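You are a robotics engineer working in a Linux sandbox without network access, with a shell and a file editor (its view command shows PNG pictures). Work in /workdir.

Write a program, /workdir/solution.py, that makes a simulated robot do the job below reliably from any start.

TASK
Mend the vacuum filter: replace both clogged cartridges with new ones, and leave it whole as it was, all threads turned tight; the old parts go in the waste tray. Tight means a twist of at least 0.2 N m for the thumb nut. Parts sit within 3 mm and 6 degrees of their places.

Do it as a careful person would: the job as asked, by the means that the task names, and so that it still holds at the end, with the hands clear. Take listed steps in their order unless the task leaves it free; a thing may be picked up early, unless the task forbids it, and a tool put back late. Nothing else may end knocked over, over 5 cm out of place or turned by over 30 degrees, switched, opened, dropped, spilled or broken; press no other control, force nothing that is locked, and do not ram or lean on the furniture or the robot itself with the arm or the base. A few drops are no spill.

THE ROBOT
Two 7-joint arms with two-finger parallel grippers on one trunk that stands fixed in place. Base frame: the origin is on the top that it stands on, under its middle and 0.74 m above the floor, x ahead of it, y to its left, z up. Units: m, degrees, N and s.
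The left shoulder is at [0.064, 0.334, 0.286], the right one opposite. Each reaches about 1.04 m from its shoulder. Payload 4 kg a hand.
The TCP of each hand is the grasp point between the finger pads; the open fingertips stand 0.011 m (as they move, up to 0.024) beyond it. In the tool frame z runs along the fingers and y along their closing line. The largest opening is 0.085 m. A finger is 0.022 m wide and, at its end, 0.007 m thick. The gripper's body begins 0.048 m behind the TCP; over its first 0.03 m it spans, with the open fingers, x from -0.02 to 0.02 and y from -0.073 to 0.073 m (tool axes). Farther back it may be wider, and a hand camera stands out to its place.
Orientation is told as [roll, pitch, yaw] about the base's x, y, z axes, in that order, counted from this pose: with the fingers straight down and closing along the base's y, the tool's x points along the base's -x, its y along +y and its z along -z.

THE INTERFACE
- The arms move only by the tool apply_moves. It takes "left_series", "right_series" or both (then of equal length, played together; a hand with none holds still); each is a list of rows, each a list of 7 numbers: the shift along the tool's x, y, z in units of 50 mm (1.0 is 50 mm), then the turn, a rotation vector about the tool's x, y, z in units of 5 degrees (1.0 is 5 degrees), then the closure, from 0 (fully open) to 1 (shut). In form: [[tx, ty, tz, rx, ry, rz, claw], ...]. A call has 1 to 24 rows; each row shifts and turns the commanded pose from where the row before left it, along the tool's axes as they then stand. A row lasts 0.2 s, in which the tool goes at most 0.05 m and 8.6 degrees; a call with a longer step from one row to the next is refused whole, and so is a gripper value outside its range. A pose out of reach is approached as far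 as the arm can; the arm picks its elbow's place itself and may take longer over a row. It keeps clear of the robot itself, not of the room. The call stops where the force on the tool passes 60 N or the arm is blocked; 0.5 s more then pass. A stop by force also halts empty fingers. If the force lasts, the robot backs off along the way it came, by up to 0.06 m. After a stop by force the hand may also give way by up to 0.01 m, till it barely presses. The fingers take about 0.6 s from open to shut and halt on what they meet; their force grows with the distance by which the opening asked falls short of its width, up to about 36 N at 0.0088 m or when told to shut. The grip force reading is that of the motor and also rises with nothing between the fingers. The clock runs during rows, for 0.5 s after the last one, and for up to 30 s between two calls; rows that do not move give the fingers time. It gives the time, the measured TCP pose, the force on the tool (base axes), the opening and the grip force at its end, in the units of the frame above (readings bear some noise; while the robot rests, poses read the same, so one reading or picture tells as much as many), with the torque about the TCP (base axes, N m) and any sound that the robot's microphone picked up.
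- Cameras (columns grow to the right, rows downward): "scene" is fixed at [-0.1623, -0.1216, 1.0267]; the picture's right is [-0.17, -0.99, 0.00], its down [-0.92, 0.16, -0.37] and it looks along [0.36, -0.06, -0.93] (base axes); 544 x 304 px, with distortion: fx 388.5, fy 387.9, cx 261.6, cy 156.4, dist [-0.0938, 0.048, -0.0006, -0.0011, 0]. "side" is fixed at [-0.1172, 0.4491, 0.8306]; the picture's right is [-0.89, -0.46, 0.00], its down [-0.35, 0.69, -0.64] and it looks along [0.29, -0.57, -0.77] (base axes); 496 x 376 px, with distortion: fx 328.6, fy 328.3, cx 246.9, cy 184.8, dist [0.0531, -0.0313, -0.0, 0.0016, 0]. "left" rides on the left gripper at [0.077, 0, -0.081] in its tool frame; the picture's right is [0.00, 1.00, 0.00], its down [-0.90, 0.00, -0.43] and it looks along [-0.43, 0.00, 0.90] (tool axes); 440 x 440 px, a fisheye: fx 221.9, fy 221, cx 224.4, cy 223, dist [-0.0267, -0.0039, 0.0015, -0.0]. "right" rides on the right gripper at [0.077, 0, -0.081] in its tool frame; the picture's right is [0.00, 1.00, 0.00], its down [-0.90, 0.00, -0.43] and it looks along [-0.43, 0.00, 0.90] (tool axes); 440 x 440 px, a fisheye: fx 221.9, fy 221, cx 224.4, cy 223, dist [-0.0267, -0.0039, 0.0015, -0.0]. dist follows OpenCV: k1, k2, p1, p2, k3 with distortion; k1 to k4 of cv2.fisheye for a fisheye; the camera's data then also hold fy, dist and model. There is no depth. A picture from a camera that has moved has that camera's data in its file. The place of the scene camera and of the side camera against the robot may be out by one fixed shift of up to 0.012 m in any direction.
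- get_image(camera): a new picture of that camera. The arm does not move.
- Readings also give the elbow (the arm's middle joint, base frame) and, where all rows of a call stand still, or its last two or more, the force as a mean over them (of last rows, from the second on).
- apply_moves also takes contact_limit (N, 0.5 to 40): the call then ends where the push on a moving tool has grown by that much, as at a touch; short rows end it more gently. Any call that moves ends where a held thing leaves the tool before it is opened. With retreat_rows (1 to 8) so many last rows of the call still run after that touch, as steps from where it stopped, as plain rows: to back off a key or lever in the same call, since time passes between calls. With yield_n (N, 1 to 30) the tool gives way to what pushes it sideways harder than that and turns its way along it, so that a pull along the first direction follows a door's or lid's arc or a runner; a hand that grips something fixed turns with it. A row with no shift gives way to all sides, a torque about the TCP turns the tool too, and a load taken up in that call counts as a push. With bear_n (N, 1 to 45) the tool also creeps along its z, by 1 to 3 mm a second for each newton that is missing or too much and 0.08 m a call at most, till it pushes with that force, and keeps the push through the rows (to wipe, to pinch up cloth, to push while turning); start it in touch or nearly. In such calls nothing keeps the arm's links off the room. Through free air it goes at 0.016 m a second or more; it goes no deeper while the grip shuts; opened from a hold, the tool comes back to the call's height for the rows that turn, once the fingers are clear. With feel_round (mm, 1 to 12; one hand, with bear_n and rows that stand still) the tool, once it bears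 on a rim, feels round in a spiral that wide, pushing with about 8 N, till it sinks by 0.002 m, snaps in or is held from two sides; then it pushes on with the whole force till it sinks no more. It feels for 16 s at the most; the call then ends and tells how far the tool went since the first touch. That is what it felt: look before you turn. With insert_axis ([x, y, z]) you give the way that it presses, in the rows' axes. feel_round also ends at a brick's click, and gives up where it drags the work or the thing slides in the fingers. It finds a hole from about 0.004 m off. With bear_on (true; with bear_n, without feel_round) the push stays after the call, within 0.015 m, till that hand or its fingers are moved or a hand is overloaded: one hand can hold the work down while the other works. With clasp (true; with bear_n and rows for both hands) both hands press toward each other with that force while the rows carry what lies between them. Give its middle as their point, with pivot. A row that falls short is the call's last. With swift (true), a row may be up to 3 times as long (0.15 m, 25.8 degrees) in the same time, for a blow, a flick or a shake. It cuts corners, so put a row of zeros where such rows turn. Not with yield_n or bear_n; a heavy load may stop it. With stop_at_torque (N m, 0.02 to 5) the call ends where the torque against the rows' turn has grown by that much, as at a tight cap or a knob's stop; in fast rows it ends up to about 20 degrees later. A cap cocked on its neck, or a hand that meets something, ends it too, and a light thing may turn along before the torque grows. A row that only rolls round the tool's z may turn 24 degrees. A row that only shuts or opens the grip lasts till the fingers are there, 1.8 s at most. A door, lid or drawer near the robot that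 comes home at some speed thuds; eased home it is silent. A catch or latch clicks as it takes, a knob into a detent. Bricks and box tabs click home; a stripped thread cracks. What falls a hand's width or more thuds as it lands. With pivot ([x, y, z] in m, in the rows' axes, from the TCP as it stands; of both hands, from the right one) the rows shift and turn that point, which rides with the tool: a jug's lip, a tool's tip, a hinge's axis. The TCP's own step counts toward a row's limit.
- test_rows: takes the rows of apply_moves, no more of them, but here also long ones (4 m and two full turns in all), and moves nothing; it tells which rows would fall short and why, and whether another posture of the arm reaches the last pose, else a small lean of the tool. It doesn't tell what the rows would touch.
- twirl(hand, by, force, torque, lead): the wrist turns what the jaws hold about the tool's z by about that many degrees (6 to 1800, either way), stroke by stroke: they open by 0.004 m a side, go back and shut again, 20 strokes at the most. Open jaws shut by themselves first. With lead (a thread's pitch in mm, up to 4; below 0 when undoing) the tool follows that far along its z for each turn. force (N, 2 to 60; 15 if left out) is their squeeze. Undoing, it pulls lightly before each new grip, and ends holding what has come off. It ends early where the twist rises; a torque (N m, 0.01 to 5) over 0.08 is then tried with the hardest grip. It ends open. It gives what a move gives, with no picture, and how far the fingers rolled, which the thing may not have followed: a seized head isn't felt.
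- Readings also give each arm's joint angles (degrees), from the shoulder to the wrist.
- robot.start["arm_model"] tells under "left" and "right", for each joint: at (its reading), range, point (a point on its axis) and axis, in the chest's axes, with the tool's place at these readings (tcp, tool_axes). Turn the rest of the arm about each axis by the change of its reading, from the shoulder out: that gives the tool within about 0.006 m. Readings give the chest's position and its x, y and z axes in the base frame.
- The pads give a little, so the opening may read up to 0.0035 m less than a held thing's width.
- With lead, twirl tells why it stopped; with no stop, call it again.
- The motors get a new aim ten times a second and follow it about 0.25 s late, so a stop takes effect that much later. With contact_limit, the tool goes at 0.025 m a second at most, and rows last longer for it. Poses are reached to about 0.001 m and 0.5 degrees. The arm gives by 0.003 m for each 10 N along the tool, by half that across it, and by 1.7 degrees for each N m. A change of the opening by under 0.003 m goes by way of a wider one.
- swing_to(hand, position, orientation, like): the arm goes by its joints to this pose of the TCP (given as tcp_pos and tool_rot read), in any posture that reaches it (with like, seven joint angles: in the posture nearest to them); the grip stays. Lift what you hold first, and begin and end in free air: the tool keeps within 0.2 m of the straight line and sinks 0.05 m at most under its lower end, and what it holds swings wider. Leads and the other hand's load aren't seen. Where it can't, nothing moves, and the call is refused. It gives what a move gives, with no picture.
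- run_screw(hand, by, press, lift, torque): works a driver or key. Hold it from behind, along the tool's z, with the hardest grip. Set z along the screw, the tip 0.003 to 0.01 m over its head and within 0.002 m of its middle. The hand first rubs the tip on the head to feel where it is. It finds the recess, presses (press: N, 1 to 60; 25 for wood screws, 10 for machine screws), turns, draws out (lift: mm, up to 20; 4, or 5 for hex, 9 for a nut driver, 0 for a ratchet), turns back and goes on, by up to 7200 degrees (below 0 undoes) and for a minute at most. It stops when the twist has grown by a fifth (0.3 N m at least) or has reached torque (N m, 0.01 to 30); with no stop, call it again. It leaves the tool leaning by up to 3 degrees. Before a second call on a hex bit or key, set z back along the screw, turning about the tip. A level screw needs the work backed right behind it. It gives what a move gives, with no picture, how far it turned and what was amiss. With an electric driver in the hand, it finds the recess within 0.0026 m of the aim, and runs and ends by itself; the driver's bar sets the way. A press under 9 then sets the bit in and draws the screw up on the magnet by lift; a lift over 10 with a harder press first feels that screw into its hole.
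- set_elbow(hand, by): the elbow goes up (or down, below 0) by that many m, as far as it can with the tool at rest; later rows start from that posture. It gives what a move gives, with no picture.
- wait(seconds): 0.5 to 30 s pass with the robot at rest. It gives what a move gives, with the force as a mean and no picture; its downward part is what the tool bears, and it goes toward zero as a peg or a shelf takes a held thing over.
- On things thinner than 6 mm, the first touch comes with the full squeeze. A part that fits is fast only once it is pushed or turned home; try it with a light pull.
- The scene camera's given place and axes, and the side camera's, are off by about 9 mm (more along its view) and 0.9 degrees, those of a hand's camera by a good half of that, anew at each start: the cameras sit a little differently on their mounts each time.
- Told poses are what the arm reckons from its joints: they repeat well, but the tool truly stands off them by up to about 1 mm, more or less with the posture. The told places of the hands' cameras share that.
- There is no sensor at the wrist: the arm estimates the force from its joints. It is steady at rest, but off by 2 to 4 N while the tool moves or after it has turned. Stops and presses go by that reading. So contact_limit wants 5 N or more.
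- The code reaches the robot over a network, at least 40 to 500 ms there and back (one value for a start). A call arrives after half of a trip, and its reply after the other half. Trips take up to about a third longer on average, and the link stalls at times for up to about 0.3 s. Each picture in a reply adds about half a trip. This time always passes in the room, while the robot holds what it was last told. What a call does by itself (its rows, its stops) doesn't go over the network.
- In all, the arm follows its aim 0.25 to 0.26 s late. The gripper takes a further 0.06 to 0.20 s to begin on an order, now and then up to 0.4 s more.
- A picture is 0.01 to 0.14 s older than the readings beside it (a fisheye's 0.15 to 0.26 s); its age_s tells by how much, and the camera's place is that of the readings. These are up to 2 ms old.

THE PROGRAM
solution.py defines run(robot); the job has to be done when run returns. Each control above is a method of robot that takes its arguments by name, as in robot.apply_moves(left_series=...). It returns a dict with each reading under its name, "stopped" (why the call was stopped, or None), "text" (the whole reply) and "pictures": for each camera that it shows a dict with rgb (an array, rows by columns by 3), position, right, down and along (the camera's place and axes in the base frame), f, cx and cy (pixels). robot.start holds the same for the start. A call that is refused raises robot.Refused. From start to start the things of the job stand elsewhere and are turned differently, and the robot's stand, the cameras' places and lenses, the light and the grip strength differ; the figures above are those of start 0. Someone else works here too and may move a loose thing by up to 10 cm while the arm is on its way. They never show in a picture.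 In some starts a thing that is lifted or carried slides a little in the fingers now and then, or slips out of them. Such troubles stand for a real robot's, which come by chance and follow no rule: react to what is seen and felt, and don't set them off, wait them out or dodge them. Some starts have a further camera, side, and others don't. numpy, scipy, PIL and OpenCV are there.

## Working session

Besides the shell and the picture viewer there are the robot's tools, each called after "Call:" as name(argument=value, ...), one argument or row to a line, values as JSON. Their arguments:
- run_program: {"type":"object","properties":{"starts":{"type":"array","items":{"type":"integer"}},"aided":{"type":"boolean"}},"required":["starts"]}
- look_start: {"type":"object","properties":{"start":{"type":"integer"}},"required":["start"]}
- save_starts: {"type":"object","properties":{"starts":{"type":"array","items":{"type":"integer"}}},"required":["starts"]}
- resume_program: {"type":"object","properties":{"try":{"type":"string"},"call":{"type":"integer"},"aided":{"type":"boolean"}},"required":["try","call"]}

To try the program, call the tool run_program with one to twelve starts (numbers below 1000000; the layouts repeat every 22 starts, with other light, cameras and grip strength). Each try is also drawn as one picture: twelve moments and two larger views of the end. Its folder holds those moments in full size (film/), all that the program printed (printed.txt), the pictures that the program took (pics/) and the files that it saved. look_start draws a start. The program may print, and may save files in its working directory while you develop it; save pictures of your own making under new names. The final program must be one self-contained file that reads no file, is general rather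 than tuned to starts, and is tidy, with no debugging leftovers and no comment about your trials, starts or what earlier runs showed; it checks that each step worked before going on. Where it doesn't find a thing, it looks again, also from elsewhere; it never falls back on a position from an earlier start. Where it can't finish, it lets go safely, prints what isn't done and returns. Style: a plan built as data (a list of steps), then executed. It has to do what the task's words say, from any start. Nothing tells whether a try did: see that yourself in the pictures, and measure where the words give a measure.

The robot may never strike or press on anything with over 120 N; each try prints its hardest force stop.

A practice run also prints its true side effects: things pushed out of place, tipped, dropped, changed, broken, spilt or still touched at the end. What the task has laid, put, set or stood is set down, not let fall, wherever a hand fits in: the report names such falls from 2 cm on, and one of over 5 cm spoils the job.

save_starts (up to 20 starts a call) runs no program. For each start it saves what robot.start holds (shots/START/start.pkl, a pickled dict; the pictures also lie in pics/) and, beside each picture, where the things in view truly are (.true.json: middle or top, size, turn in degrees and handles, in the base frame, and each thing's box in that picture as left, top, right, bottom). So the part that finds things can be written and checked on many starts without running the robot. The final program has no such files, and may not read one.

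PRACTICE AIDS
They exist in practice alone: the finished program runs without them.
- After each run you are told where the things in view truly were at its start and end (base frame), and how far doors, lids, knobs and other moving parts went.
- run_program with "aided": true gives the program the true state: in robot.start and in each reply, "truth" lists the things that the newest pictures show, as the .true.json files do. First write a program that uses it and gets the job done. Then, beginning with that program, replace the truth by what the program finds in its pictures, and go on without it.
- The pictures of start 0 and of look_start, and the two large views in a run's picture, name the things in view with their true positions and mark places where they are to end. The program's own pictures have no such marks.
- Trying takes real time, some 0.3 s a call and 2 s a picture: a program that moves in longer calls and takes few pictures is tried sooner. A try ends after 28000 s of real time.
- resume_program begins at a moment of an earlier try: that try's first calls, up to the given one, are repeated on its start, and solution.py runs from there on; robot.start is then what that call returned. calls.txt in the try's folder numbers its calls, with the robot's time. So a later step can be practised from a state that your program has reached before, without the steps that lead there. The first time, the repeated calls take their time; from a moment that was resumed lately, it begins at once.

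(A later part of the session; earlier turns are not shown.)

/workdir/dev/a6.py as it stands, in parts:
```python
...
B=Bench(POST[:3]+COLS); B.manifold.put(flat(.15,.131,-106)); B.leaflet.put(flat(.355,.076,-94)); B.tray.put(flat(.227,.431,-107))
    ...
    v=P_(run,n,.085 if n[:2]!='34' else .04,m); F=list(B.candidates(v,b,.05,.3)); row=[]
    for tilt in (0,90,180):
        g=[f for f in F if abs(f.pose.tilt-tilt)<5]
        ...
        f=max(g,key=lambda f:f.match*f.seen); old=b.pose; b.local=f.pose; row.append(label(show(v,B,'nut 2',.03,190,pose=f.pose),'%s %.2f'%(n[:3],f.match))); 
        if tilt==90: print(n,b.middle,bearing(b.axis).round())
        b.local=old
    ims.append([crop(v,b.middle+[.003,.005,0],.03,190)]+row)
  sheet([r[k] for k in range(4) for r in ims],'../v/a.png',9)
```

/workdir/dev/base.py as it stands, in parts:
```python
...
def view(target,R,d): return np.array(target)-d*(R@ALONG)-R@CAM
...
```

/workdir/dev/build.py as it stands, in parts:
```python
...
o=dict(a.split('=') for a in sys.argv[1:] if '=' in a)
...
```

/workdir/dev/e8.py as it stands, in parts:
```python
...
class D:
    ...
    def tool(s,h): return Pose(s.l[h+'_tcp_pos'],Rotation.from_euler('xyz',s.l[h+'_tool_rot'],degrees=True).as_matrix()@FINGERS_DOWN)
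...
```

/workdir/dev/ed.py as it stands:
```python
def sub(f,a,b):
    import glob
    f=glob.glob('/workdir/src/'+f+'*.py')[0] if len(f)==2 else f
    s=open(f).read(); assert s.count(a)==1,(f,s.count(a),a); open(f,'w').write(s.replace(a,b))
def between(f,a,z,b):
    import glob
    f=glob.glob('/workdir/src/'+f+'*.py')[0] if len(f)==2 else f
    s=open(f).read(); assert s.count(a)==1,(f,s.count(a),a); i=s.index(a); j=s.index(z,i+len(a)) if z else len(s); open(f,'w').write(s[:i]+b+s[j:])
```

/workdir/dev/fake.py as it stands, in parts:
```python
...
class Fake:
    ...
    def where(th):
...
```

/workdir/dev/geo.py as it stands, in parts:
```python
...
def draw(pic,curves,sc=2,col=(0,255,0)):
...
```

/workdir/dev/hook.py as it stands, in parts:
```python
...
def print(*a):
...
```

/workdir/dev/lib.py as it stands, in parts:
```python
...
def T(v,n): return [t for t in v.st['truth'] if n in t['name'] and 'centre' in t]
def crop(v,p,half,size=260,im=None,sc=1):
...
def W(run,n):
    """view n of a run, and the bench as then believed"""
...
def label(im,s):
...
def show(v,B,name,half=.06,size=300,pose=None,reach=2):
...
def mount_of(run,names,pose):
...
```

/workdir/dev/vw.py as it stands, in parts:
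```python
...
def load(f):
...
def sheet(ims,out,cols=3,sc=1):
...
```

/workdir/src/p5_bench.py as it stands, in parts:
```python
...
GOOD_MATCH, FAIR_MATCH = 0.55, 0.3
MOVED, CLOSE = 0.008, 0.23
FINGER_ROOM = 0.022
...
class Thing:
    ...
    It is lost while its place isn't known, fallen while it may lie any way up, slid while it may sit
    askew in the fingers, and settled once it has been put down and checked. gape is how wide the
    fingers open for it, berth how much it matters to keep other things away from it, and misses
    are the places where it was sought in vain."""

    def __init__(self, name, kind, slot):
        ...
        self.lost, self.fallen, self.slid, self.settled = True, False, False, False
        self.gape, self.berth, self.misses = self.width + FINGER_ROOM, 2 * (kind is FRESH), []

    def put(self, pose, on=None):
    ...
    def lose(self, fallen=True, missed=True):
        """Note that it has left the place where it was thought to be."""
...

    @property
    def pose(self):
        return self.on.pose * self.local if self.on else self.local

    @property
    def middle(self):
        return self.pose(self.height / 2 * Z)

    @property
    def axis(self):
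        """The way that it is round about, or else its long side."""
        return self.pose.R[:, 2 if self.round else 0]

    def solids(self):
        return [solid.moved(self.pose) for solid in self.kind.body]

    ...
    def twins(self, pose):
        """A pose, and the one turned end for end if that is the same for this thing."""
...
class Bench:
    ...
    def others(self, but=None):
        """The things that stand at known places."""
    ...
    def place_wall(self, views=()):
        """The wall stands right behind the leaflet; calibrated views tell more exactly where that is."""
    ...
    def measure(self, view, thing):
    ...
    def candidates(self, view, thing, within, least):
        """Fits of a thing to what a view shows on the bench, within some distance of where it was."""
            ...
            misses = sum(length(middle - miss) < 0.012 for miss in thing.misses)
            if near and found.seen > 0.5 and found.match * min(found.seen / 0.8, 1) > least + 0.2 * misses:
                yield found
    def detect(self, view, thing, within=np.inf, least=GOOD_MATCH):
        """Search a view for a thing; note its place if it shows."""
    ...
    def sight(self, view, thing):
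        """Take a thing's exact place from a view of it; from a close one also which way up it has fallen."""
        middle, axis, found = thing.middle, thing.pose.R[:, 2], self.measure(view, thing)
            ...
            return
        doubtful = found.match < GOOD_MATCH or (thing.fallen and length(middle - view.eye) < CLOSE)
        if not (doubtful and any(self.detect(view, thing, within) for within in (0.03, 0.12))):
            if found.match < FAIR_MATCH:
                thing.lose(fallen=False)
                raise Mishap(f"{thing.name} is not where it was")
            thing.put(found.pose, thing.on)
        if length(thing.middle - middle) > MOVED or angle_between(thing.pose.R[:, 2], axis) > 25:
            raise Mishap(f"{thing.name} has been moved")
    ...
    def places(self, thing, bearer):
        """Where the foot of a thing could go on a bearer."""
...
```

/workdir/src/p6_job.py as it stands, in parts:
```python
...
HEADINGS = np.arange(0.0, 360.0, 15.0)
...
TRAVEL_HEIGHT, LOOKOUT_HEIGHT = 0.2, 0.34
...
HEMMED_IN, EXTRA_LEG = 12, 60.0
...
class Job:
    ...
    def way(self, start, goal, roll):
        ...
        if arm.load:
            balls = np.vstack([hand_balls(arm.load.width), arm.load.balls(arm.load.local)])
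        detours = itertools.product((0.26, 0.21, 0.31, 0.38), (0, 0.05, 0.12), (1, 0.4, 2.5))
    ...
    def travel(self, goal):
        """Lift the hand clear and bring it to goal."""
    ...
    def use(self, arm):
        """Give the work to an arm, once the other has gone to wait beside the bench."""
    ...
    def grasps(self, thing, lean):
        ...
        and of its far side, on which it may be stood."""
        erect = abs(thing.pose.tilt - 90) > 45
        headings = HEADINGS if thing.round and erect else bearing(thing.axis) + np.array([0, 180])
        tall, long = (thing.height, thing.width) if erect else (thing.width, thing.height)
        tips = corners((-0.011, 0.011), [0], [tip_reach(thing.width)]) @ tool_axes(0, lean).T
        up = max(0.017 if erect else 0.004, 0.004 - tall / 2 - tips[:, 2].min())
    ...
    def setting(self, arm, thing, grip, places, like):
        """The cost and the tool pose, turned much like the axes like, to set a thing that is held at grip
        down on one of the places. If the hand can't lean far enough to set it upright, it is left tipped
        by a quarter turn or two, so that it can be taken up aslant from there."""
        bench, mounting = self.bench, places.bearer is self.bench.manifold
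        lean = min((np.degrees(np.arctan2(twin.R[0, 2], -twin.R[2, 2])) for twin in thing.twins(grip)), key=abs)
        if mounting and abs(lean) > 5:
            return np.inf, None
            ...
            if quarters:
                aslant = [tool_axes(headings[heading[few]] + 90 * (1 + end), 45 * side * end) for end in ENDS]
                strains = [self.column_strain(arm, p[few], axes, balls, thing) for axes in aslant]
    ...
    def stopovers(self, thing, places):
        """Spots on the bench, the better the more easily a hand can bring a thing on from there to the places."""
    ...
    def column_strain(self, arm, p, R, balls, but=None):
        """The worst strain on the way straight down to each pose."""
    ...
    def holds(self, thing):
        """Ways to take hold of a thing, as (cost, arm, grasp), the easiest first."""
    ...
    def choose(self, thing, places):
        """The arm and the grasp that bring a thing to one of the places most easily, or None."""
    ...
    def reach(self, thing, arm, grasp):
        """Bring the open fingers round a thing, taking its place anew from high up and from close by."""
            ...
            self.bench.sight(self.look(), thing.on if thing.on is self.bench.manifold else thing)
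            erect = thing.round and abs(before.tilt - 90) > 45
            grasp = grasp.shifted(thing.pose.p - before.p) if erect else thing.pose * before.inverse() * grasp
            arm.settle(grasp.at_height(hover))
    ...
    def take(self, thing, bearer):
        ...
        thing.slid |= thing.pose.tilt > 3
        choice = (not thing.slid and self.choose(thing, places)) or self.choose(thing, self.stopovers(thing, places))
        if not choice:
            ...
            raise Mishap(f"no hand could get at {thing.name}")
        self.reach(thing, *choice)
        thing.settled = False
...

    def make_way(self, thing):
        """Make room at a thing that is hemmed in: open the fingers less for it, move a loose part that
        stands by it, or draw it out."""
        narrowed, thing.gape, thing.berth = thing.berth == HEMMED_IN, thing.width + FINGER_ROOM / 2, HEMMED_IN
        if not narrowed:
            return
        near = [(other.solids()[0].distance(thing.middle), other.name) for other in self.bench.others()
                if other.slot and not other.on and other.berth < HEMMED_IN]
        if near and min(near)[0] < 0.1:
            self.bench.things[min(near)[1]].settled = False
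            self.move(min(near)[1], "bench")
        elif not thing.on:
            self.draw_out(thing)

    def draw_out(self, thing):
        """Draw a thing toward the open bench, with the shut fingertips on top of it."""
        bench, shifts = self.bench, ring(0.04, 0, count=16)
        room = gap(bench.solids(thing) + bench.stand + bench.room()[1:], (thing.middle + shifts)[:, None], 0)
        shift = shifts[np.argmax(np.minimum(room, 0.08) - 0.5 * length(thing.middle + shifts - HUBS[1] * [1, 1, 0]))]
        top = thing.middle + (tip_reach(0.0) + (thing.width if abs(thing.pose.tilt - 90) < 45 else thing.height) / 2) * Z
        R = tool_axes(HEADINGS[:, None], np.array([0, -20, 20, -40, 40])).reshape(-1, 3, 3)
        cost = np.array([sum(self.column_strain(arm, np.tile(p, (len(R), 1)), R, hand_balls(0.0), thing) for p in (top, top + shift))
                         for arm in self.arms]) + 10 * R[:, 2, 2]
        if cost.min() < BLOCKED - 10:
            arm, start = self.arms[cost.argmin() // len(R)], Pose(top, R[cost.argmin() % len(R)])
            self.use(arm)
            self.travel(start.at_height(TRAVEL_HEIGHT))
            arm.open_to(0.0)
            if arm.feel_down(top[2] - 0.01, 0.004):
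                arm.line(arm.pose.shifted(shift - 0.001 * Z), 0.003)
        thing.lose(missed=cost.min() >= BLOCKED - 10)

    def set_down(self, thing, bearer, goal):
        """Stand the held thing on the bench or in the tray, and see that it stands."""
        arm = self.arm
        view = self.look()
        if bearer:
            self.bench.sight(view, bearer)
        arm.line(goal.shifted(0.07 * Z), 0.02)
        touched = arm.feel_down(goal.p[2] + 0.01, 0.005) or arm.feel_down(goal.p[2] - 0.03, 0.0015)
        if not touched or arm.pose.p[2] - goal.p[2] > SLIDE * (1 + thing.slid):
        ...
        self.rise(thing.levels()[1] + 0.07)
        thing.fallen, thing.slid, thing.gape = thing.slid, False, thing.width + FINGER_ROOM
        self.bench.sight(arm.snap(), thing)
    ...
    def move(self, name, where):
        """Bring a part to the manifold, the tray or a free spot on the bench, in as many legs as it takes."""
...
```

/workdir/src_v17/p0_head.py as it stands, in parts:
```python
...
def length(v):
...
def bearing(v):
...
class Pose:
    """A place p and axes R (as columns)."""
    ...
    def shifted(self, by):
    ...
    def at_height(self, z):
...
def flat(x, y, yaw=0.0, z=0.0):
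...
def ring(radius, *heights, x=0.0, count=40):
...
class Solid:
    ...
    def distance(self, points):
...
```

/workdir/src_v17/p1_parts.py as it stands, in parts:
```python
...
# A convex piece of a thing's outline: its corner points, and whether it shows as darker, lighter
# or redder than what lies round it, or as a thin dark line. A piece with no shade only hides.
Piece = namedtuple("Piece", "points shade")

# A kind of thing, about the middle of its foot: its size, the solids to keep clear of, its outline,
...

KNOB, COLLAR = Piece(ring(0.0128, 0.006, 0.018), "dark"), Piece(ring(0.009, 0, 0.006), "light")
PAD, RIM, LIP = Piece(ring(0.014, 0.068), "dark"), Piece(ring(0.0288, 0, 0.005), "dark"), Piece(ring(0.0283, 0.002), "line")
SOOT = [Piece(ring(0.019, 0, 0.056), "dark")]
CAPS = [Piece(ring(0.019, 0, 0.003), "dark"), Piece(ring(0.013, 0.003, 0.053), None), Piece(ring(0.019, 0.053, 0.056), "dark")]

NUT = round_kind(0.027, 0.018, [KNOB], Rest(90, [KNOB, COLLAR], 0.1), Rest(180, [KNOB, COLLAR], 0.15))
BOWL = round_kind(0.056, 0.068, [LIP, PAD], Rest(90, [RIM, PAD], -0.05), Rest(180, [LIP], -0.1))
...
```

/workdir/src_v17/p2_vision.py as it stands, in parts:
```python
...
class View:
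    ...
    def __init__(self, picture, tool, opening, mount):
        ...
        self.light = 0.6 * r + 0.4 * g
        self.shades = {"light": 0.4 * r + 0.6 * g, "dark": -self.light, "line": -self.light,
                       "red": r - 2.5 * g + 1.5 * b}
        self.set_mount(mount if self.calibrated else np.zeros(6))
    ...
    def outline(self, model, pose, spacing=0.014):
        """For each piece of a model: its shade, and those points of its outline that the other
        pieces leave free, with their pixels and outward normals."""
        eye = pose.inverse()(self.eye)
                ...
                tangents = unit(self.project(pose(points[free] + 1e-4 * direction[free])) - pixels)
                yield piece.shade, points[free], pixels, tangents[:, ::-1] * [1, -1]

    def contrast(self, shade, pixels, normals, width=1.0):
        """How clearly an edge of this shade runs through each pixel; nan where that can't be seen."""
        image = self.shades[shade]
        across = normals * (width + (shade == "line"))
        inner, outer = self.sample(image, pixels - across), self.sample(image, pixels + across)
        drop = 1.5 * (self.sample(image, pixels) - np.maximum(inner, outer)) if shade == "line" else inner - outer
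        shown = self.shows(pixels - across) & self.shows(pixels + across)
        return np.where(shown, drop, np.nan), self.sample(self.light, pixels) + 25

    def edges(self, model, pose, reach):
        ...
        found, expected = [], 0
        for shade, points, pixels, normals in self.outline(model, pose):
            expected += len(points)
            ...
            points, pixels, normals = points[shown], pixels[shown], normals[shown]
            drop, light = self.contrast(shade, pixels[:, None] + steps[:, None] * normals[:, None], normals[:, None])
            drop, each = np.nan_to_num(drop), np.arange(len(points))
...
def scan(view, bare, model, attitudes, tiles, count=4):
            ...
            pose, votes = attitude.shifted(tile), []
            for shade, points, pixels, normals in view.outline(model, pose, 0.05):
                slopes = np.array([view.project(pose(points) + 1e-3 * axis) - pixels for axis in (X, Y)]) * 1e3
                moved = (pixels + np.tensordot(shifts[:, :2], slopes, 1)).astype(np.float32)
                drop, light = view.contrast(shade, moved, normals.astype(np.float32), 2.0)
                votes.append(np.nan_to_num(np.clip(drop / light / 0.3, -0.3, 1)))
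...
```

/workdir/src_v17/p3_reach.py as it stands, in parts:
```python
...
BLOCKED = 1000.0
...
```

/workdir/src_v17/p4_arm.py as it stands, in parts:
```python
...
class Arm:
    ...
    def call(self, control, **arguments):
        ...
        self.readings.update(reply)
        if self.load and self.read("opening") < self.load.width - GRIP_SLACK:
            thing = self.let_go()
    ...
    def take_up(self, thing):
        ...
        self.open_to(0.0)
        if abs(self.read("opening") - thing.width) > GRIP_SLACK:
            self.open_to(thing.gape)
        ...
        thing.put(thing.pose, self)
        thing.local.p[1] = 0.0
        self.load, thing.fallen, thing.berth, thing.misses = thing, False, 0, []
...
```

View /workdir/v/a.png

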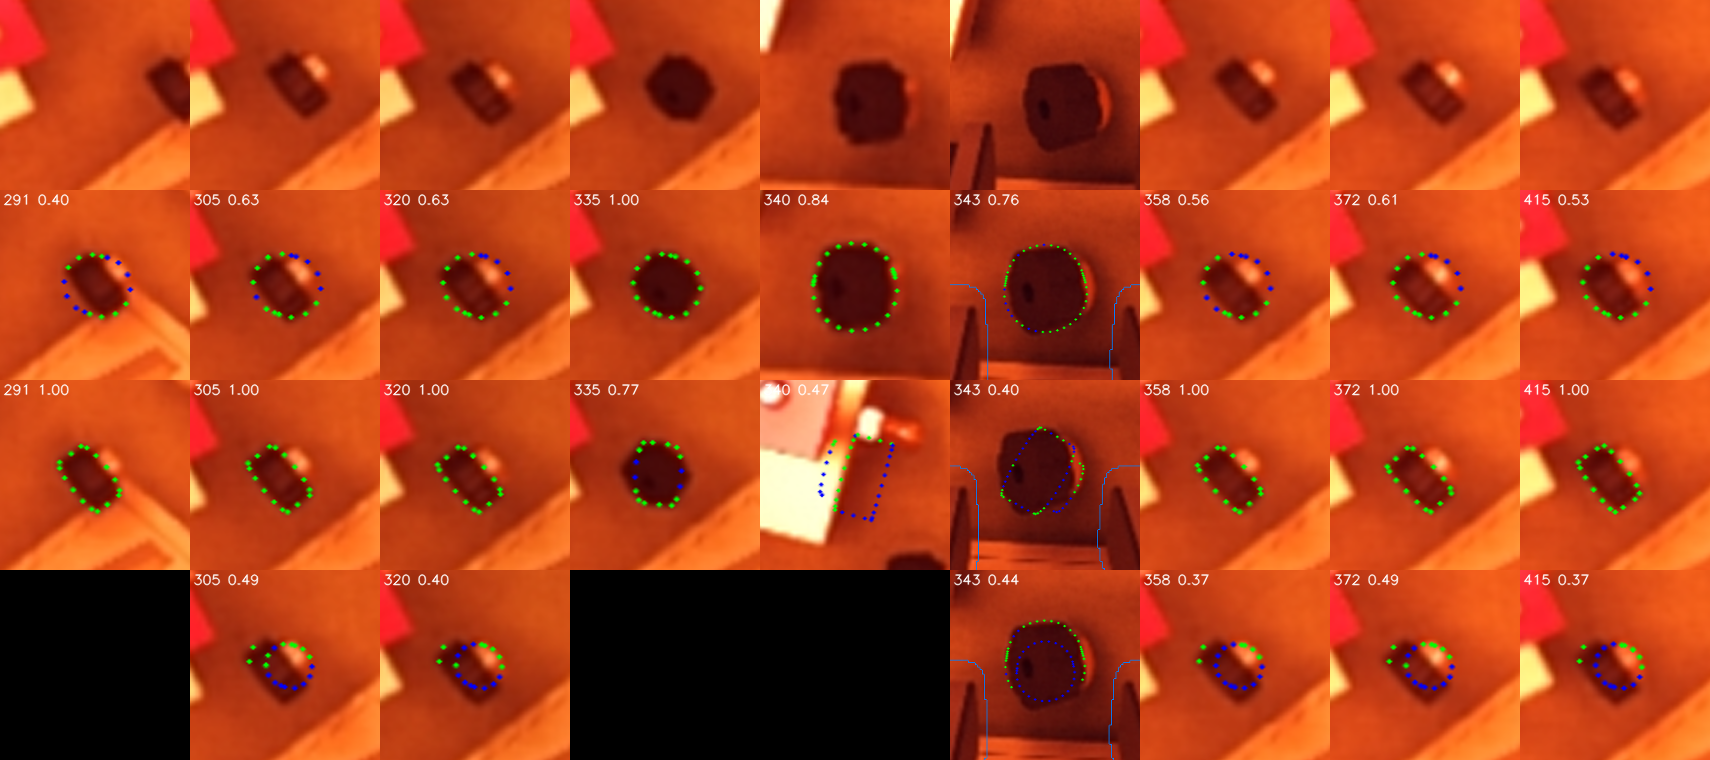

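```bash
cd /workdir; rm -rf src_v18; cp -r src src_v18; cd dev; grep -n "gape\|\.width" fake.py | cut -c1-220; python3 - <<'E'
from ed import *
# faint pieces
sub('p1','''# or redder than what lies round it, or as a thin dark line. A piece with no shade only hides.
Piece = namedtuple("Piece", "points shade")''','''# or redder than what lies round it, or as a thin dark line. A piece with no shade only hides.
# The contrast of a faint piece is raised by its gain.
Piece = namedtuple("Piece", "points shade gain", defaults=[1])''')
sub('p1','''PAD, RIM, LIP = Piece(ring(0.014, 0.068), "dark"), Piece(ring(0.0288, 0, 0.005), "dark"), Piece(ring(0.0283, 0.002), "line")''',
'''PAD, RIM, LIP = Piece(ring(0.014, 0.068), "dark", 2), Piece(ring(0.0288, 0, 0.005), "dark"), Piece(ring(0.0283, 0.002), "line", 2)''')
sub('p1','''NUT = round_kind(0.027, 0.018, [KNOB], Rest(90, [KNOB, COLLAR], 0.1), Rest(180, [KNOB, COLLAR], 0.15))''',
'''NUT = round_kind(0.027, 0.018, [KNOB], Rest(58, [KNOB, COLLAR], 0), Rest(90, [KNOB, COLLAR], 0.1), Rest(180, [KNOB, COLLAR], 0.15))''')
sub('p2','''"""For each piece of a model: its shade, and those points of its outline that the other
        pieces leave free, with their pixels and outward normals."""''','''"""Each piece of a model, with those points of its outline that the other pieces leave
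        free, their pixels and their outward normals."""''')
sub('p2','yield piece.shade, points','yield piece, points')
sub('p2','''    def contrast(self, shade, pixels, normals, width=1.0):
        """How clearly an edge of this shade runs through each pixel; nan where that can't be seen."""
        image = self.shades[shade]
        across = normals * (width + (shade == "line"))''','''    def contrast(self, piece, pixels, normals, width=1.0):
        """How clearly an edge of such a piece runs through each pixel; nan where that can't be seen."""
        image, line = self.shades[piece.shade], piece.shade == "line"
        across = normals * (width + line)''')
sub('p2','if shade == "line" else inner - outer','if line else inner - outer')
sub('p2','np.where(shown, drop, np.nan)','np.where(shown, piece.gain * drop, np.nan)')
sub('p2','for shade, points, pixels, normals in self.outline','for piece, points, pixels, normals in self.outline')
sub('p2','self.contrast(shade,','self.contrast(piece,')
sub('p2','for shade, points, pixels, normals in view.outline','for piece, points, pixels, normals in view.outline')
sub('p2','view.contrast(shade,','view.contrast(piece,')
# span
sub('p4','self.load.width - GRIP_SLACK','self.load.span - GRIP_SLACK')
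sub('p4','- thing.width) > GRIP_SLACK','- thing.span) > GRIP_SLACK')
sub('p4','thing.local.p[1] = 0.0','thing.local.p[1] -= thing.local(thing.height / 2 * Z)[1]')
sub('p5','''    askew in the fingers, and settled once it has been put down and checked. gape is how wide the
    fingers open for it, berth how much it matters to keep other things away from it, and misses
    are the places where it was sought in vain."""''','''    askew in the fingers, and settled once it has been put down and checked. span is its width between
    the fingers, gape how wide they open for it, berth how much it matters to keep other things away
    from it, and misses are the places where it was sought in vain."""''')
sub('p5','''        self.gape, self.berth, self.misses = self.width + FINGER_ROOM, 2 * (kind is FRESH), []''','''        self.span, self.gape, self.berth, self.misses = self.width, self.width + FINGER_ROOM, 2 * (kind is FRESH), []''')
sub('p5','''    def solids(self):
        return [solid.moved''','''    @property
    def lying(self):
        return abs(self.pose.tilt - 90) < 45

    def pinches(self):
        """Spans and gapes for it, the best first: across it with room, with little room, or by its ends."""
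        ends = [(self.height, self.height + FINGER_ROOM / 2)] * int(self.round and self.lying and self.kind is not BOWL)
        return [(self.width, self.width + FINGER_ROOM), (self.width, self.width + FINGER_ROOM / 2)] + ends

    def solids(self):
        return [solid.moved''')
sub('p5','''            if near and found.seen > 0.5 and found.match''','''            free = not thing.round or gap(self.stand + self.solids(thing), middle[None], min(thing.kind.size) / 2) > -0.012
            if near and free and found.seen > 0.5 and found.match''')
sub('p5','''        doubtful = found.match < GOOD_MATCH or (thing.fallen and length(middle - view.eye) < CLOSE)
        if not (doubtful and any(self.detect(view, thing, within) for within in (0.03, 0.12))):
            if found.match < FAIR_MATCH:
                thing.lose(fallen=False)
                raise Mishap(f"{thing.name} is not where it was")
            thing.put(found.pose, thing.on)
''','''        close = length(middle - view.eye) < CLOSE
        doubtful = found.match < GOOD_MATCH or (thing.fallen and close)
        if not (doubtful and any(self.detect(view, thing, within) for within in (0.03, 0.12))):
            if found.match >= FAIR_MATCH:
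                thing.put(found.pose, thing.on)
            elif close or not thing.settled:
                thing.lose(fallen=False, missed=not thing.settled)
                raise Mishap(f"{thing.name} is not where it was")
''')
sub('p5','''"""Take a thing's exact place from a view of it; from a close one also which way up it has fallen."""''','''"""Take a thing's exact place from a view of it. Only a close view tells which way up it has fallen,
        or that it is gone from where it was put."""''')
sub('p6','hand_balls(arm.load.width)','hand_balls(arm.load.span)')
sub('p6','''        erect = abs(thing.pose.tilt - 90) > 45
        headings = HEADINGS if thing.round and erect else bearing(thing.axis) + np.array([0, 180])
        tall, long = (thing.height, thing.width) if erect else (thing.width, thing.height)
''','''        headings = bearing(thing.axis) + 90 * (thing.span != thing.width) + np.array([0, 180])
        if thing.round and not thing.lying:
            headings = HEADINGS
        tall, long = (thing.width, thing.width + thing.height - thing.span) if thing.lying else (thing.height, thing.width)
''')
sub('p6','''        down on one of the places. If the hand can't lean far enough to set it upright, it is left tipped
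        by a quarter turn or two, so that it can be taken up aslant from there."""
        bench, mounting = self.bench, places.bearer is self.bench.manifold
        lean = min((np.degrees(np.arctan2(twin.R[0, 2], -twin.R[2, 2])) for twin in thing.twins(grip)), key=abs)
''','''        down on one of the places. If the hand holds it by its ends or can't lean far enough to set it upright,
        it is left tipped by a quarter turn or two, so that it can be taken up aslant from there."""
        bench, mounting, endwise = self.bench, places.bearer is self.bench.manifold, round(grip.R[1, 2])
        lean = min((np.degrees(np.arctan2(twin.R[0, 2], -twin.R[2, 2])) for twin in thing.twins(grip)), key=abs)
        if endwise:
            lean = heading_and_lean(like)[1] + np.copysign(90, heading_and_lean(like)[1])
''')
sub('p6','+ 90 * (1 + end), 45','+ 90 * (1 + end - side * endwise), 45')
sub('p6','''            erect = thing.round and abs(before.tilt - 90) > 45
''','''            erect = thing.round and not thing.lying
''')
between('p6','''        choice = (not thing.slid and self.choose(thing, places))''','''        self.reach(thing, *choice)''','''        for thing.span, thing.gape in thing.pinches():
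            choice = (not thing.slid and self.choose(thing, places)) or self.choose(thing, self.stopovers(thing, places))
            if choice:
                break
        else:
            self.make_way(thing)
            raise Mishap(f"no hand could get at {thing.name}")
''')
between('p6','''    def make_way(self, thing):''','''    def set_down(''','''    def make_way(self, thing):
        """Make room at a thing that is hemmed in: move a loose part that stands by it, or draw it out."""
        thing.berth = HEMMED_IN
        thing.span, thing.gape = thing.pinches()[0]
        near = [(other.solids()[0].distance(thing.middle), other.name) for other in self.bench.others()
                if other.slot and not other.on and other.berth < HEMMED_IN]
        if near and min(near)[0] < 0.1:
            self.bench.things[min(near)[1]].settled = False
            self.move(min(near)[1], "bench")
        elif thing.on is not self.bench.manifold:
            self.draw_out(thing)

    def draws(self, thing):
        """Ways to draw a thing along with the shut fingertips on top of it, as (cost, arm, start, shift);
        the cost is mostly that of taking hold of it afterwards."""
        pose, bearer, solids = thing.pose, thing.on, self.bench.solids(thing) + self.bench.stand
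        R = tool_axes(HEADINGS[:, None], np.array([0, -20, 20, -40, 40])).reshape(-1, 3, 3)
        top = thing.middle + (thing.width if thing.lying else thing.height) / 2 * Z
        p = top - tip_reach(0.0) * R[..., 2] + 0.011 * np.sign(R[:, 2:, 0]) * R[..., 0]
        for shift in np.vstack([ring(0.035, 0, count=12), ring(0.07, 0, count=12)]):
            if gap(solids, thing.middle + np.outer([0.5, 1], shift), thing.width / 2) < 0 or self.bench.top().distance(top + shift) > 0.05:
                continue
            thing.put(pose.shifted(shift))
            afterwards = self.holds(thing)[0][0]
            thing.put(pose, bearer)
            for arm in self.arms:
                cost = sum(self.column_strain(arm, p + share * shift, R, hand_balls(0.0), thing) for share in (0, 0.5, 1))
                best = np.argmin(cost + 10 * R[:, 2, 2])
                if cost[best] < BLOCKED:
                    yield afterwards + cost[best], arm, Pose(p[best], R[best]), shift

    def draw_out(self, thing):
        """Draw a thing to where a hand gets at it more easily; it then has to be found again."""
        draws = sorted(self.draws(thing), key=lambda draw: draw[0])
        for _, arm, start, shift in draws[:1]:
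            self.use(arm)
            self.travel(start.at_height(TRAVEL_HEIGHT))
            arm.open_to(0.0)
            if arm.feel_down(start.p[2] - 0.01, 0.004):
                arm.line(arm.pose.shifted(shift - 0.001 * Z), 0.003)
        thing.lose(missed=not draws)

''')
sub('p6','thing.fallen, thing.slid, thing.gape = thing.slid, False, thing.width + FINGER_ROOM','thing.fallen, thing.slid = thing.slid, False')
E
sed -i 's/for tilt in (0,90,180)/for tilt in (0,58,90,180)/; s/for k in range(4)/for k in range(5)/' a6.py; python3 a6.py; grep -n "get_image" ../runs/027_start200/calls.txt | tail -13; sed -n 266,285p ../runs/027_start200/calls.txt | tr '\n' ';'
```

```text
81:            if s.held[h] and want>s.held[h][0].width:
93:                    if th.slot and want<th.width<=was+1e-6 and abs(q[0])<.02 and abs(q[1])<was/2 and -.02<q[2]<.028:
94:                        s.open[h]=th.width
[-0.0041  0.0049 -0.0105 -0.3005  0.101   0.025 ] 0.9105244405585325
291_right [0.2607 0.2814 0.0135] -94.0
305_right [0.2397 0.2589 0.0135] -94.0
320_right [0.2402 0.2543 0.0135] -91.0
335_right [0.2437 0.2588 0.0135] -137.0
340_right [0.1982 0.2362 0.0435] 74.0
343_right [0.2432 0.2589 0.0135] -121.0
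358_right [0.2404 0.2569 0.0135] -91.0
372_right [0.2399 0.255  0.0135] -89.0
415_right [0.2388 0.2492 0.0135] -97.0
244:244 563.5 s get_image
252:252 577.8 s get_image
265:265 611.8 s get_image
279:279 641.0 s get_image
293:293 670.8 s get_image
298:298 680.9 s get_image
301:301 684.2 s get_image
315:315 704.9 s get_image
329:329 734.1 s get_image
343:343 763.8 s get_image
356:356 794.7 s get_image
369:369 825.7 s get_image
382:382 856.7 s get_image
266 614.7 s swing_to;267 616.0 s swing_to;268 617.3 s swing_to;269 619.0 s apply_moves;270 624.5 s apply_moves;271 628.4 s apply_moves;272 629.6 s apply_moves;273 633.1 s apply_moves;274 635.2 s apply_moves;275 636.4 s swing_to;276 637.9 s swing_to;277 639.6 s apply_moves;278 640.8 s wait;279 641.0 s get_image;280 644.2 s swing_to;281 645.5 s swing_to;282 646.8 s swing_to;283 648.5 s apply_moves;284 654.0 s apply_moves;285 657.9 s apply_moves;
```

View /workdir/v/a.png

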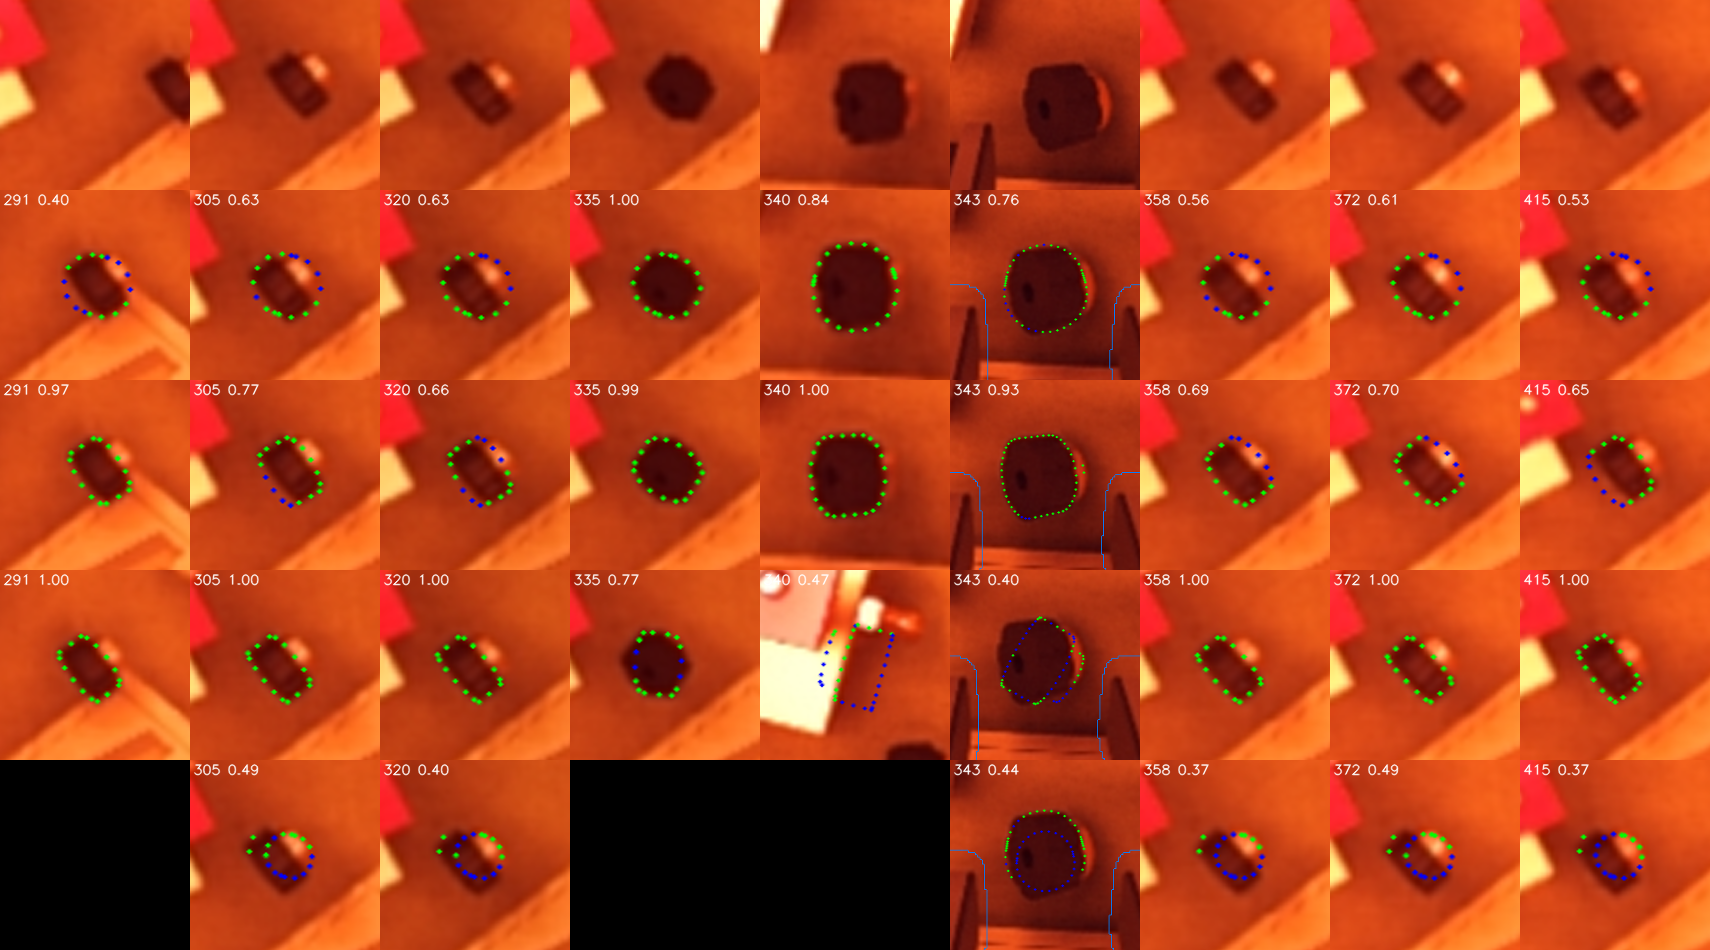

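```bash
cd /workdir/dev; cat > a7.py <<'E'
from lib import *
R=[]
for f in sorted(glob.glob('/workdir/runs/02[126]_*/v*.pkl')):
    try: v,B=W(None,f)
    except Exception as e: continue
    for n in ('nut 1','nut 2'):
        t=B.things[n]
        if t.on or t.lost or length((t.middle-v.tool.p)[:2])>.02: continue
        tr=[x for x in T(v,'thumb nut') if length(t.middle-x['centre'])<.006]
        if not tr or (length(t.middle-v.eye)>CLOSE and len(R)%3): continue
        t.fallen=True; F=list(B.candidates(v,t,.03,.2))
        ms=[max([f.match*f.seen for f in F if abs(f.pose.tilt-k)<5],default=0) for k in (0,58,90,180)]
        R.append(ms)
        if np.argmax(np.array(ms)+[-.1,0,.1,.15]) or tr[0]['tilt']>5: print(f[14:],round(length(t.middle-v.eye),2),tr[0]['tilt'],np.round(ms,2),flush=True)
print(len(R))
E
timeout 500 python3 a7.py
cat > mkres.py <<'E'
# hand-made resume state for 027:200
from a6 import *
ml,f=mount_of(run,['054_left','059_left','064_left'],flat(.149,.131,-105))
d=pickle.load(open('/workdir/runs/026_start131/state09.dat','rb'))
B.place_wall(); t['nut 1'].settled=True; t['nut 2'].put(flat(.24,.27)); t['nut 2'].lose(missed=False)
nm=lambda o:o and o.name
d['state']={'things':{n:dict(on=nm(x.on),local=(x.local.p,x.local.R),flags={k:v for k,v in vars(x).items() if isinstance(v,(bool,int))},slot=x.slot and tuple(x.slot)) for n,x in t.items()},'arms':{'right':(0.,m,None),'left':(0.,ml,None)},'arm':'right','wall':B.wall}
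pickle.dump(d,open('/tmp/r200.dat','wb'))
E
python3 mkres.py; python3 build.py resume=/tmp/r200.dat stop=10
```

```text
021_start25/v011.pkl 0.17 0 [0.63 0.75 0.25 0.29]
021_start25/v015.pkl 0.19 0 [0.8  0.88 0.51 0.34]
021_start28/v011.pkl 0.18 0 [0.75 0.84 0.42 0.28]
021_start28/v015.pkl 0.18 0 [0.6  0.76 0.33 0.3 ]
021_start28/v067.pkl 0.16 0 [0.8  0.74 0.49 0.  ]
021_start28/v072.pkl 0.16 0 [0.48 0.64 0.38 0.36]
021_start32/v011.pkl 0.17 0 [0.7  0.8  0.4  0.35]
021_start32/v015.pkl 0.17 0 [0.7  0.82 0.4  0.35]
021_start32/v061.pkl 0.15 0 [0.68 0.73 0.49 0.39]
021_start32/v066.pkl 0.15 0 [0.72 0.76 0.5  0.33]
021_start33/v011.pkl 0.18 0 [0.82 0.85 0.49 0.33]
021_start33/v015.pkl 0.18 0 [0.72 0.8  0.36 0.32]
021_start33/v061.pkl 0.16 0 [0.74 0.77 0.45 0.35]
021_start33/v066.pkl 0.16 0 [0.78 0.77 0.4  0.28]
021_start37/v011.pkl 0.18 0 [0.86 0.85 0.42 0.36]
021_start37/v065.pkl 0.16 0 [0.92 0.84 0.51 0.38]
021_start37/v069.pkl 0.29 0 [0.94 0.93 0.44 0.34]
021_start37/v070.pkl 0.16 0 [0.63 0.73 0.35 0.3 ]
021_start39/v011.pkl 0.17 0 [0.81 0.83 0.34 0.39]
021_start39/v015.pkl 0.17 0 [0.72 0.83 0.46 0.38]
021_start39/v061.pkl 0.15 0 [0.75 0.84 0.45 0.28]
021_start39/v066.pkl 0.15 0 [0.62 0.76 0.42 0.39]
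022_start25/v011.pkl 0.17 0 [0.65 0.76 0.38 0.31]
022_start25/v015.pkl 0.19 0 [0.85 0.91 0.38 0.33]
022_start25/v068.pkl 0.15 0 [0.51 0.72 0.5  0.29]
022_start25/v072.pkl 0.29 0 [0.93 0.98 0.   0.  ]
022_start25/v073.pkl 0.17 0 [0.75 0.79 0.5  0.33]
022_start33/v011.pkl 0.18 0 [0.86 0.86 0.48 0.31]
022_start33/v015.pkl 0.18 0 [0.71 0.76 0.41 0.3 ]
022_start33/v079.pkl 0.16 0 [0.79 0.74 0.44 0.34]
022_start33/v084.pkl 0.16 0 [0.71 0.76 0.49 0.23]
022_start34/v011.pkl 0.17 0 [0.71 0.79 0.45 0.  ]
022_start34/v015.pkl 0.17 0 [0.76 0.73 0.37 0.33]
022_start34/v068.pkl 0.15 0 [0.69 0.69 0.31 0.  ]
022_start34/v072.pkl 0.28 0 [0.86 0.94 0.42 0.34]
022_start34/v073.pkl 0.15 0 [0.71 0.77 0.42 0.33]
022_start35/v011.pkl 0.18 0 [0.73 0.84 0.41 0.31]
022_start35/v015.pkl 0.18 0 [0.85 0.76 0.47 0.32]
022_start35/v063.pkl 0.16 0 [0.83 0.78 0.52 0.36]
022_start35/v068.pkl 0.16 0 [0.71 0.76 0.36 0.24]
022_start41/v013.pkl 0.18 0 [0.81 0.88 0.47 0.31]
022_start41/v063.pkl 0.16 0 [0.8  0.77 0.5  0.35]
022_start41/v067.pkl 0.29 0 [0.91 0.96 0.54 0.31]
022_start41/v068.pkl 0.16 0 [0.73 0.81 0.31 0.32]
022_start43/v011.pkl 0.18 0 [0.86 0.87 0.47 0.33]
026_start117/v012.pkl 0.18 0 [0.73 0.84 0.38 0.31]
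026_start117/v016.pkl 0.17 0 [0.67 0.8  0.32 0.29]
026_start117/v067.pkl 0.29 0 [1.   0.94 0.52 0.  ]
026_start117/v068.pkl 0.16 0 [0.79 0.79 0.49 0.31]
026_start117/v073.pkl 0.15 0 [0.6  0.68 0.47 0.28]
026_start121/v011.pkl 0.18 0 [0.71 0.76 0.47 0.28]
026_start121/v015.pkl 0.19 0 [0.75 0.81 0.3  0.29]
026_start121/v062.pkl 0.17 0 [0.66 0.75 0.44 0.3 ]
026_start121/v066.pkl 0.29 0 [0.78 0.92 0.38 0.  ]
026_start121/v067.pkl 0.16 0 [0.67 0.7  0.48 0.33]
026_start122/v011.pkl 0.18 0 [0.75 0.82 0.32 0.37]
026_start122/v061.pkl 0.16 0 [0.67 0.76 0.37 0.29]
026_start122/v066.pkl 0.16 0 [0.7  0.77 0.35 0.34]
026_start123/v011.pkl 0.17 0 [0.7  0.81 0.38 0.33]
026_start123/v015.pkl 0.18 0 [0.92 0.92 0.33 0.38]
026_start123/v061.pkl 0.15 0 [0.65 0.72 0.48 0.31]
026_start123/v065.pkl 0.29 0 [1.   0.98 0.54 0.  ]
026_start123/v066.pkl 0.16 0 [0.89 0.82 0.   0.31]
026_start124/v011.pkl 0.17 0 [0.82 0.81 0.36 0.34]
026_start124/v015.pkl 0.18 0 [0.52 0.62 0.29 0.37]
026_start124/v061.pkl 0.15 0 [0.55 0.7  0.27 0.27]
026_start124/v066.pkl 0.16 0 [0.63 0.71 0.29 0.34]
026_start125/v011.pkl 0.19 0 [0.96 0.88 0.35 0.33]
026_start125/v015.pkl 0.18 0 [0.84 0.76 0.36 0.4 ]
026_start125/v057.pkl 0.17 0 [0.79 0.81 0.42 0.37]
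026_start125/v061.pkl 0.29 0 [1.   0.95 0.39 0.31]
026_start125/v062.pkl 0.16 0 [0.74 0.79 0.53 0.31]
026_start126/v011.pkl 0.18 0 [0.93 0.88 0.34 0.41]
026_start126/v015.pkl 0.17 0 [0.61 0.77 0.37 0.35]
026_start126/v061.pkl 0.16 0 [0.78 0.8  0.53 0.36]
026_start126/v066.pkl 0.15 0 [0.6  0.72 0.28 0.33]
026_start127/v011.pkl 0.17 0 [0.82 0.81 0.45 0.28]
026_start127/v015.pkl 0.17 0 [0.65 0.72 0.41 0.32]
026_start127/v061.pkl 0.15 0 [0.61 0.71 0.39 0.25]
026_start127/v065.pkl 0.28 0 [0.9  0.99 0.45 0.33]
026_start127/v066.pkl 0.15 0 [0.5  0.68 0.4  0.31]
026_start128/v011.pkl 0.18 0 [0.71 0.78 0.34 0.33]
026_start128/v015.pkl 0.17 0 [0.6  0.76 0.34 0.34]
026_start128/v061.pkl 0.16 0 [0.58 0.74 0.47 0.26]
026_start128/v066.pkl 0.15 0 [0.52 0.69 0.33 0.38]
026_start129/v011.pkl 0.3 0 [0.95 0.93 0.34 0.  ]
026_start129/v012.pkl 0.16 0 [0.46 0.57 0.29 0.24]
026_start129/v014.pkl 0.18 0 [0.72 0.76 0.32 0.31]
026_start129/v065.pkl 0.15 0 [0.54 0.76 0.42 0.32]
026_start129/v070.pkl 0.15 0 [0.57 0.75 0.32 0.32]
026_start130/v017.pkl 0.17 0 [0.61 0.8  0.42 0.31]
026_start130/v067.pkl 0.16 0 [0.76 0.76 0.55 0.3 ]
026_start130/v071.pkl 0.27 0 [0.92 0.86 0.35 0.33]
026_start130/v072.pkl 0.15 0 [0.58 0.75 0.33 0.28]
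026_start131/v011.pkl 0.18 0 [0.7  0.87 0.37 0.32]
026_start131/v015.pkl 0.18 0 [0.67 0.8  0.33 0.3 ]
026_start131/v061.pkl 0.16 0 [0.58 0.76 0.48 0.34]
105
[-0.0041  0.0049 -0.0105 -0.3005  0.101   0.025 ] 0.9105244405585325
calls 129
```

Call:
resume_program(
  try="027_start200",
  call=382,
  aided=true,
)

```text
start 200: the program crashed; ended at 860 s after 3 calls; force stops 0; side effects: none; picture: runs/028_start200/film.png
truly, at the start (base frame, m): filter manifold middle [0.149, 0.131, 0.058], turned -105.0 degrees; new cartridge middle [-0.002, -0.093, 0.028], turned -91.0 degrees; filter bowl middle [0.159, 0.172, 0.064], turned -105.0 degrees; new cartridge middle [0.156, -0.161, 0.028], turned -88.0 degrees; filter bowl middle [0.138, 0.091, 0.064], turned -105.0 degrees; filter yoke middle [0.149, 0.131, 0.104], turned -105.0 degrees; thumb nut middle [0.173, 0.222, 0.119], turned -105.0 degrees; thumb nut middle [0.125, 0.041, 0.119], turned -105.0 degrees; clogged cartridge middle [0.159, 0.172, 0.063], turned -105.0 degrees; clogged cartridge middle [0.138, 0.091, 0.063], turned -105.0 degrees; waste tray top [0.227, 0.43, 0.004], turned -107.0 degrees; leaflet middle [0.355, 0.076, 0.133], turned -94.0 degrees; door lever middle [0.464, 0.861, 0.281], turned to -0.0 degrees (shut 0.0, open 40.0); waste tray middle [0.227, 0.43, 0.015], turned -107.0 degrees
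truly, at the end (base frame, m): filter manifold middle [0.15, 0.131, 0.058], turned -106.0 degrees; new cartridge middle [-0.002, -0.093, 0.028], turned -91.0 degrees; filter bowl middle [0.161, 0.171, 0.064], turned -106.0 degrees; new cartridge middle [0.156, -0.161, 0.028], turned -88.0 degrees; filter bowl middle [0.138, 0.09, 0.064], turned -106.0 degrees; filter yoke middle [0.149, 0.131, 0.104], turned -106.0 degrees; thumb nut middle [0.237, 0.246, 0.013], turned -4.0 degrees; thumb nut middle [0.02, 0.129, 0.009], turned -166.0 degrees; clogged cartridge middle [0.161, 0.171, 0.063], turned -106.0 degrees; clogged cartridge middle [0.138, 0.09, 0.063], turned -106.0 degrees; waste tray top [0.227, 0.431, 0.004], turned -107.0 degrees; leaflet middle [0.355, 0.076, 0.133], turned -94.0 degrees; waste tray middle [0.227, 0.431, 0.015], turned -107.0 degrees
truly, parts that move: door lever turns from 0 (shut) to 40 (open) degrees: -0 at the start, -0 to -0 on the way, -0 at the end
Traceback (most recent call last):
  File "solution.py", line 1744, in run
    if not attempt(job, *step):
           ~~~~~~~^^^^^^^^^^^^
  File "solution.py", line 1647, in attempt
    action(job, *arguments)
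    ~~~~~~^^^^^^^^^^^^^^^^^
  File "solution.py", line 1461, in move
    self.take(thing, bearer)
    ~~~~~~~~~^^^^^^^^^^^^^^^
  File "solution.py", line 1328, in take
    choice = (not thing.slid and self.choose(thing, places)) or self.choose(thing, self.stopovers(thing, places))
                                                                ~~~~~~~~~~~^^^^^^^^^^^^^^^^^^^^^^^^^^^^^^^^^^^^^^
  File "solution.py", line 1290, in choose
    for cost, arm, grasp in self.holds(thing):
                            ~~~~~~~~~~^^^^^^^
  File "solution.py", line 1279, in holds
    p, R = self.grasps(thing, lean)
           ~~~~~~~~~~~^^^^^^^^^^^^^
  File "solution.py", line 1201, in grasps
    up = max(0.017 if erect else 0.004, 0.004 - tall / 2 - tips[:, 2].min())
                      ^^^^^
NameError: name 'erect' is not defined. Did you mean: 'detect'?
```

```bash
cd /workdir/dev; python3 - <<'E'
from ed import *
sub('p6','0.017 if erect else 0.004','0.004 if thing.lying else 0.017')
sub('p1','''KNOB, COLLAR = Piece(ring(0.0128, 0.006, 0.018), "dark"), Piece(ring(0.009, 0, 0.006), "light")
''','''KNOB, COLLAR = Piece(ring(0.0128, 0.006, 0.018), "dark"), Piece(ring(0.009, 0, 0.006), "light")
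BORE = Piece(ring(0.003, 0.018), "darker", 2)
''')
sub('p1','Rest(58, [KNOB, COLLAR], 0)','Rest(58, [BORE, KNOB], 0)')
sub('p2','''"dark": -self.light, "line": -self.light,
                       "red": r - 2.5 * g + 1.5 * b}''','''"red": r - 2.5 * g + 1.5 * b,
                       "dark": -self.light, "darker": -self.light, "line": -self.light}''')
E
python3 - <<'E'
s=open('a7.py').read()
s=s.replace("        if np.argmax(np.array(ms)+[-.1,0,.1,.15]) or","        if np.argmax(np.array(ms)+[-.02,0,.08,.13]) or").replace("print(len(R))","R=np.array(R); print(len(R),np.percentile(R[:,1]-R[:,0],[50,90,98,100]))")
open('a7.py','w').write(s)
E
timeout 500 python3 a7.py; sed -i 's/if tilt==90: print(n,b.middle,bearing(b.axis).round())/print(n[:3],tilt,round(f.match,2),end=" | ")/' a6.py; python3 a6.py
```

```text
021_start28/v072.pkl 0.16 0 [0.48 0.41 0.38 0.36]
022_start25/v068.pkl 0.15 0 [0.51 0.55 0.5  0.29]
026_start127/v066.pkl 0.15 0 [0.5  0.54 0.4  0.31]
026_start128/v066.pkl 0.15 0 [0.52 0.37 0.33 0.38]
026_start129/v065.pkl 0.15 0 [0.54 0.55 0.42 0.32]
026_start130/v017.pkl 0.17 0 [0.61 0.6  0.42 0.31]
026_start130/v072.pkl 0.15 0 [0.58 0.59 0.33 0.28]
026_start131/v061.pkl 0.16 0 [0.58 0.51 0.48 0.34]
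105 [-0.2153 -0.0731  0.0084  0.0413]
[-0.0041  0.0049 -0.0105 -0.3005  0.101   0.025 ] 0.9105244405585325
291 0 0.4 | 291 58 0.57 | 291 90 1.0 | 305 0 0.63 | 305 58 0.5 | 305 90 1.0 | 305 180 0.49 | 320 0 0.63 | 320 58 0.53 | 320 90 1.0 | 320 180 0.4 | 335 0 1.0 | 335 58 0.78 | 335 90 0.77 | 340 0 0.84 | 340 58 0.88 | 340 90 0.47 | 343 0 0.76 | 343 58 0.97 | 343 90 0.4 | 343 180 0.44 | 358 0 0.56 | 358 58 0.5 | 358 90 1.0 | 358 180 0.37 | 372 0 0.61 | 372 58 0.53 | 372 90 1.0 | 372 180 0.49 | 415 0 0.53 | 415 58 0.5 | 415 90 1.0 | 415 180 0.37 | 
```

```bash
cd /workdir/dev; cat > a8.py <<'E'
from lib import *
ims=[]
for run,n in [('021:28',72),('022:25',68),('026:127',66),('026:129',65),('026:130',72),('026:131',61)]:
    v,B=W(run,n); nm=min(('nut 1','nut 2'),key=lambda k:length((B.things[k].middle-v.tool.p)[:2])); t=B.things[nm]; f=B.measure(v,t)
    ims+=[crop(v,t.middle,.022,300),label(show(v,B,nm,.022,300,pose=f.pose),'%.2f'%f.match)]
sheet(ims[::2]+ims[1::2],'../v/a.png',6)
E
python3 a8.py
```

```text
(no output)
```

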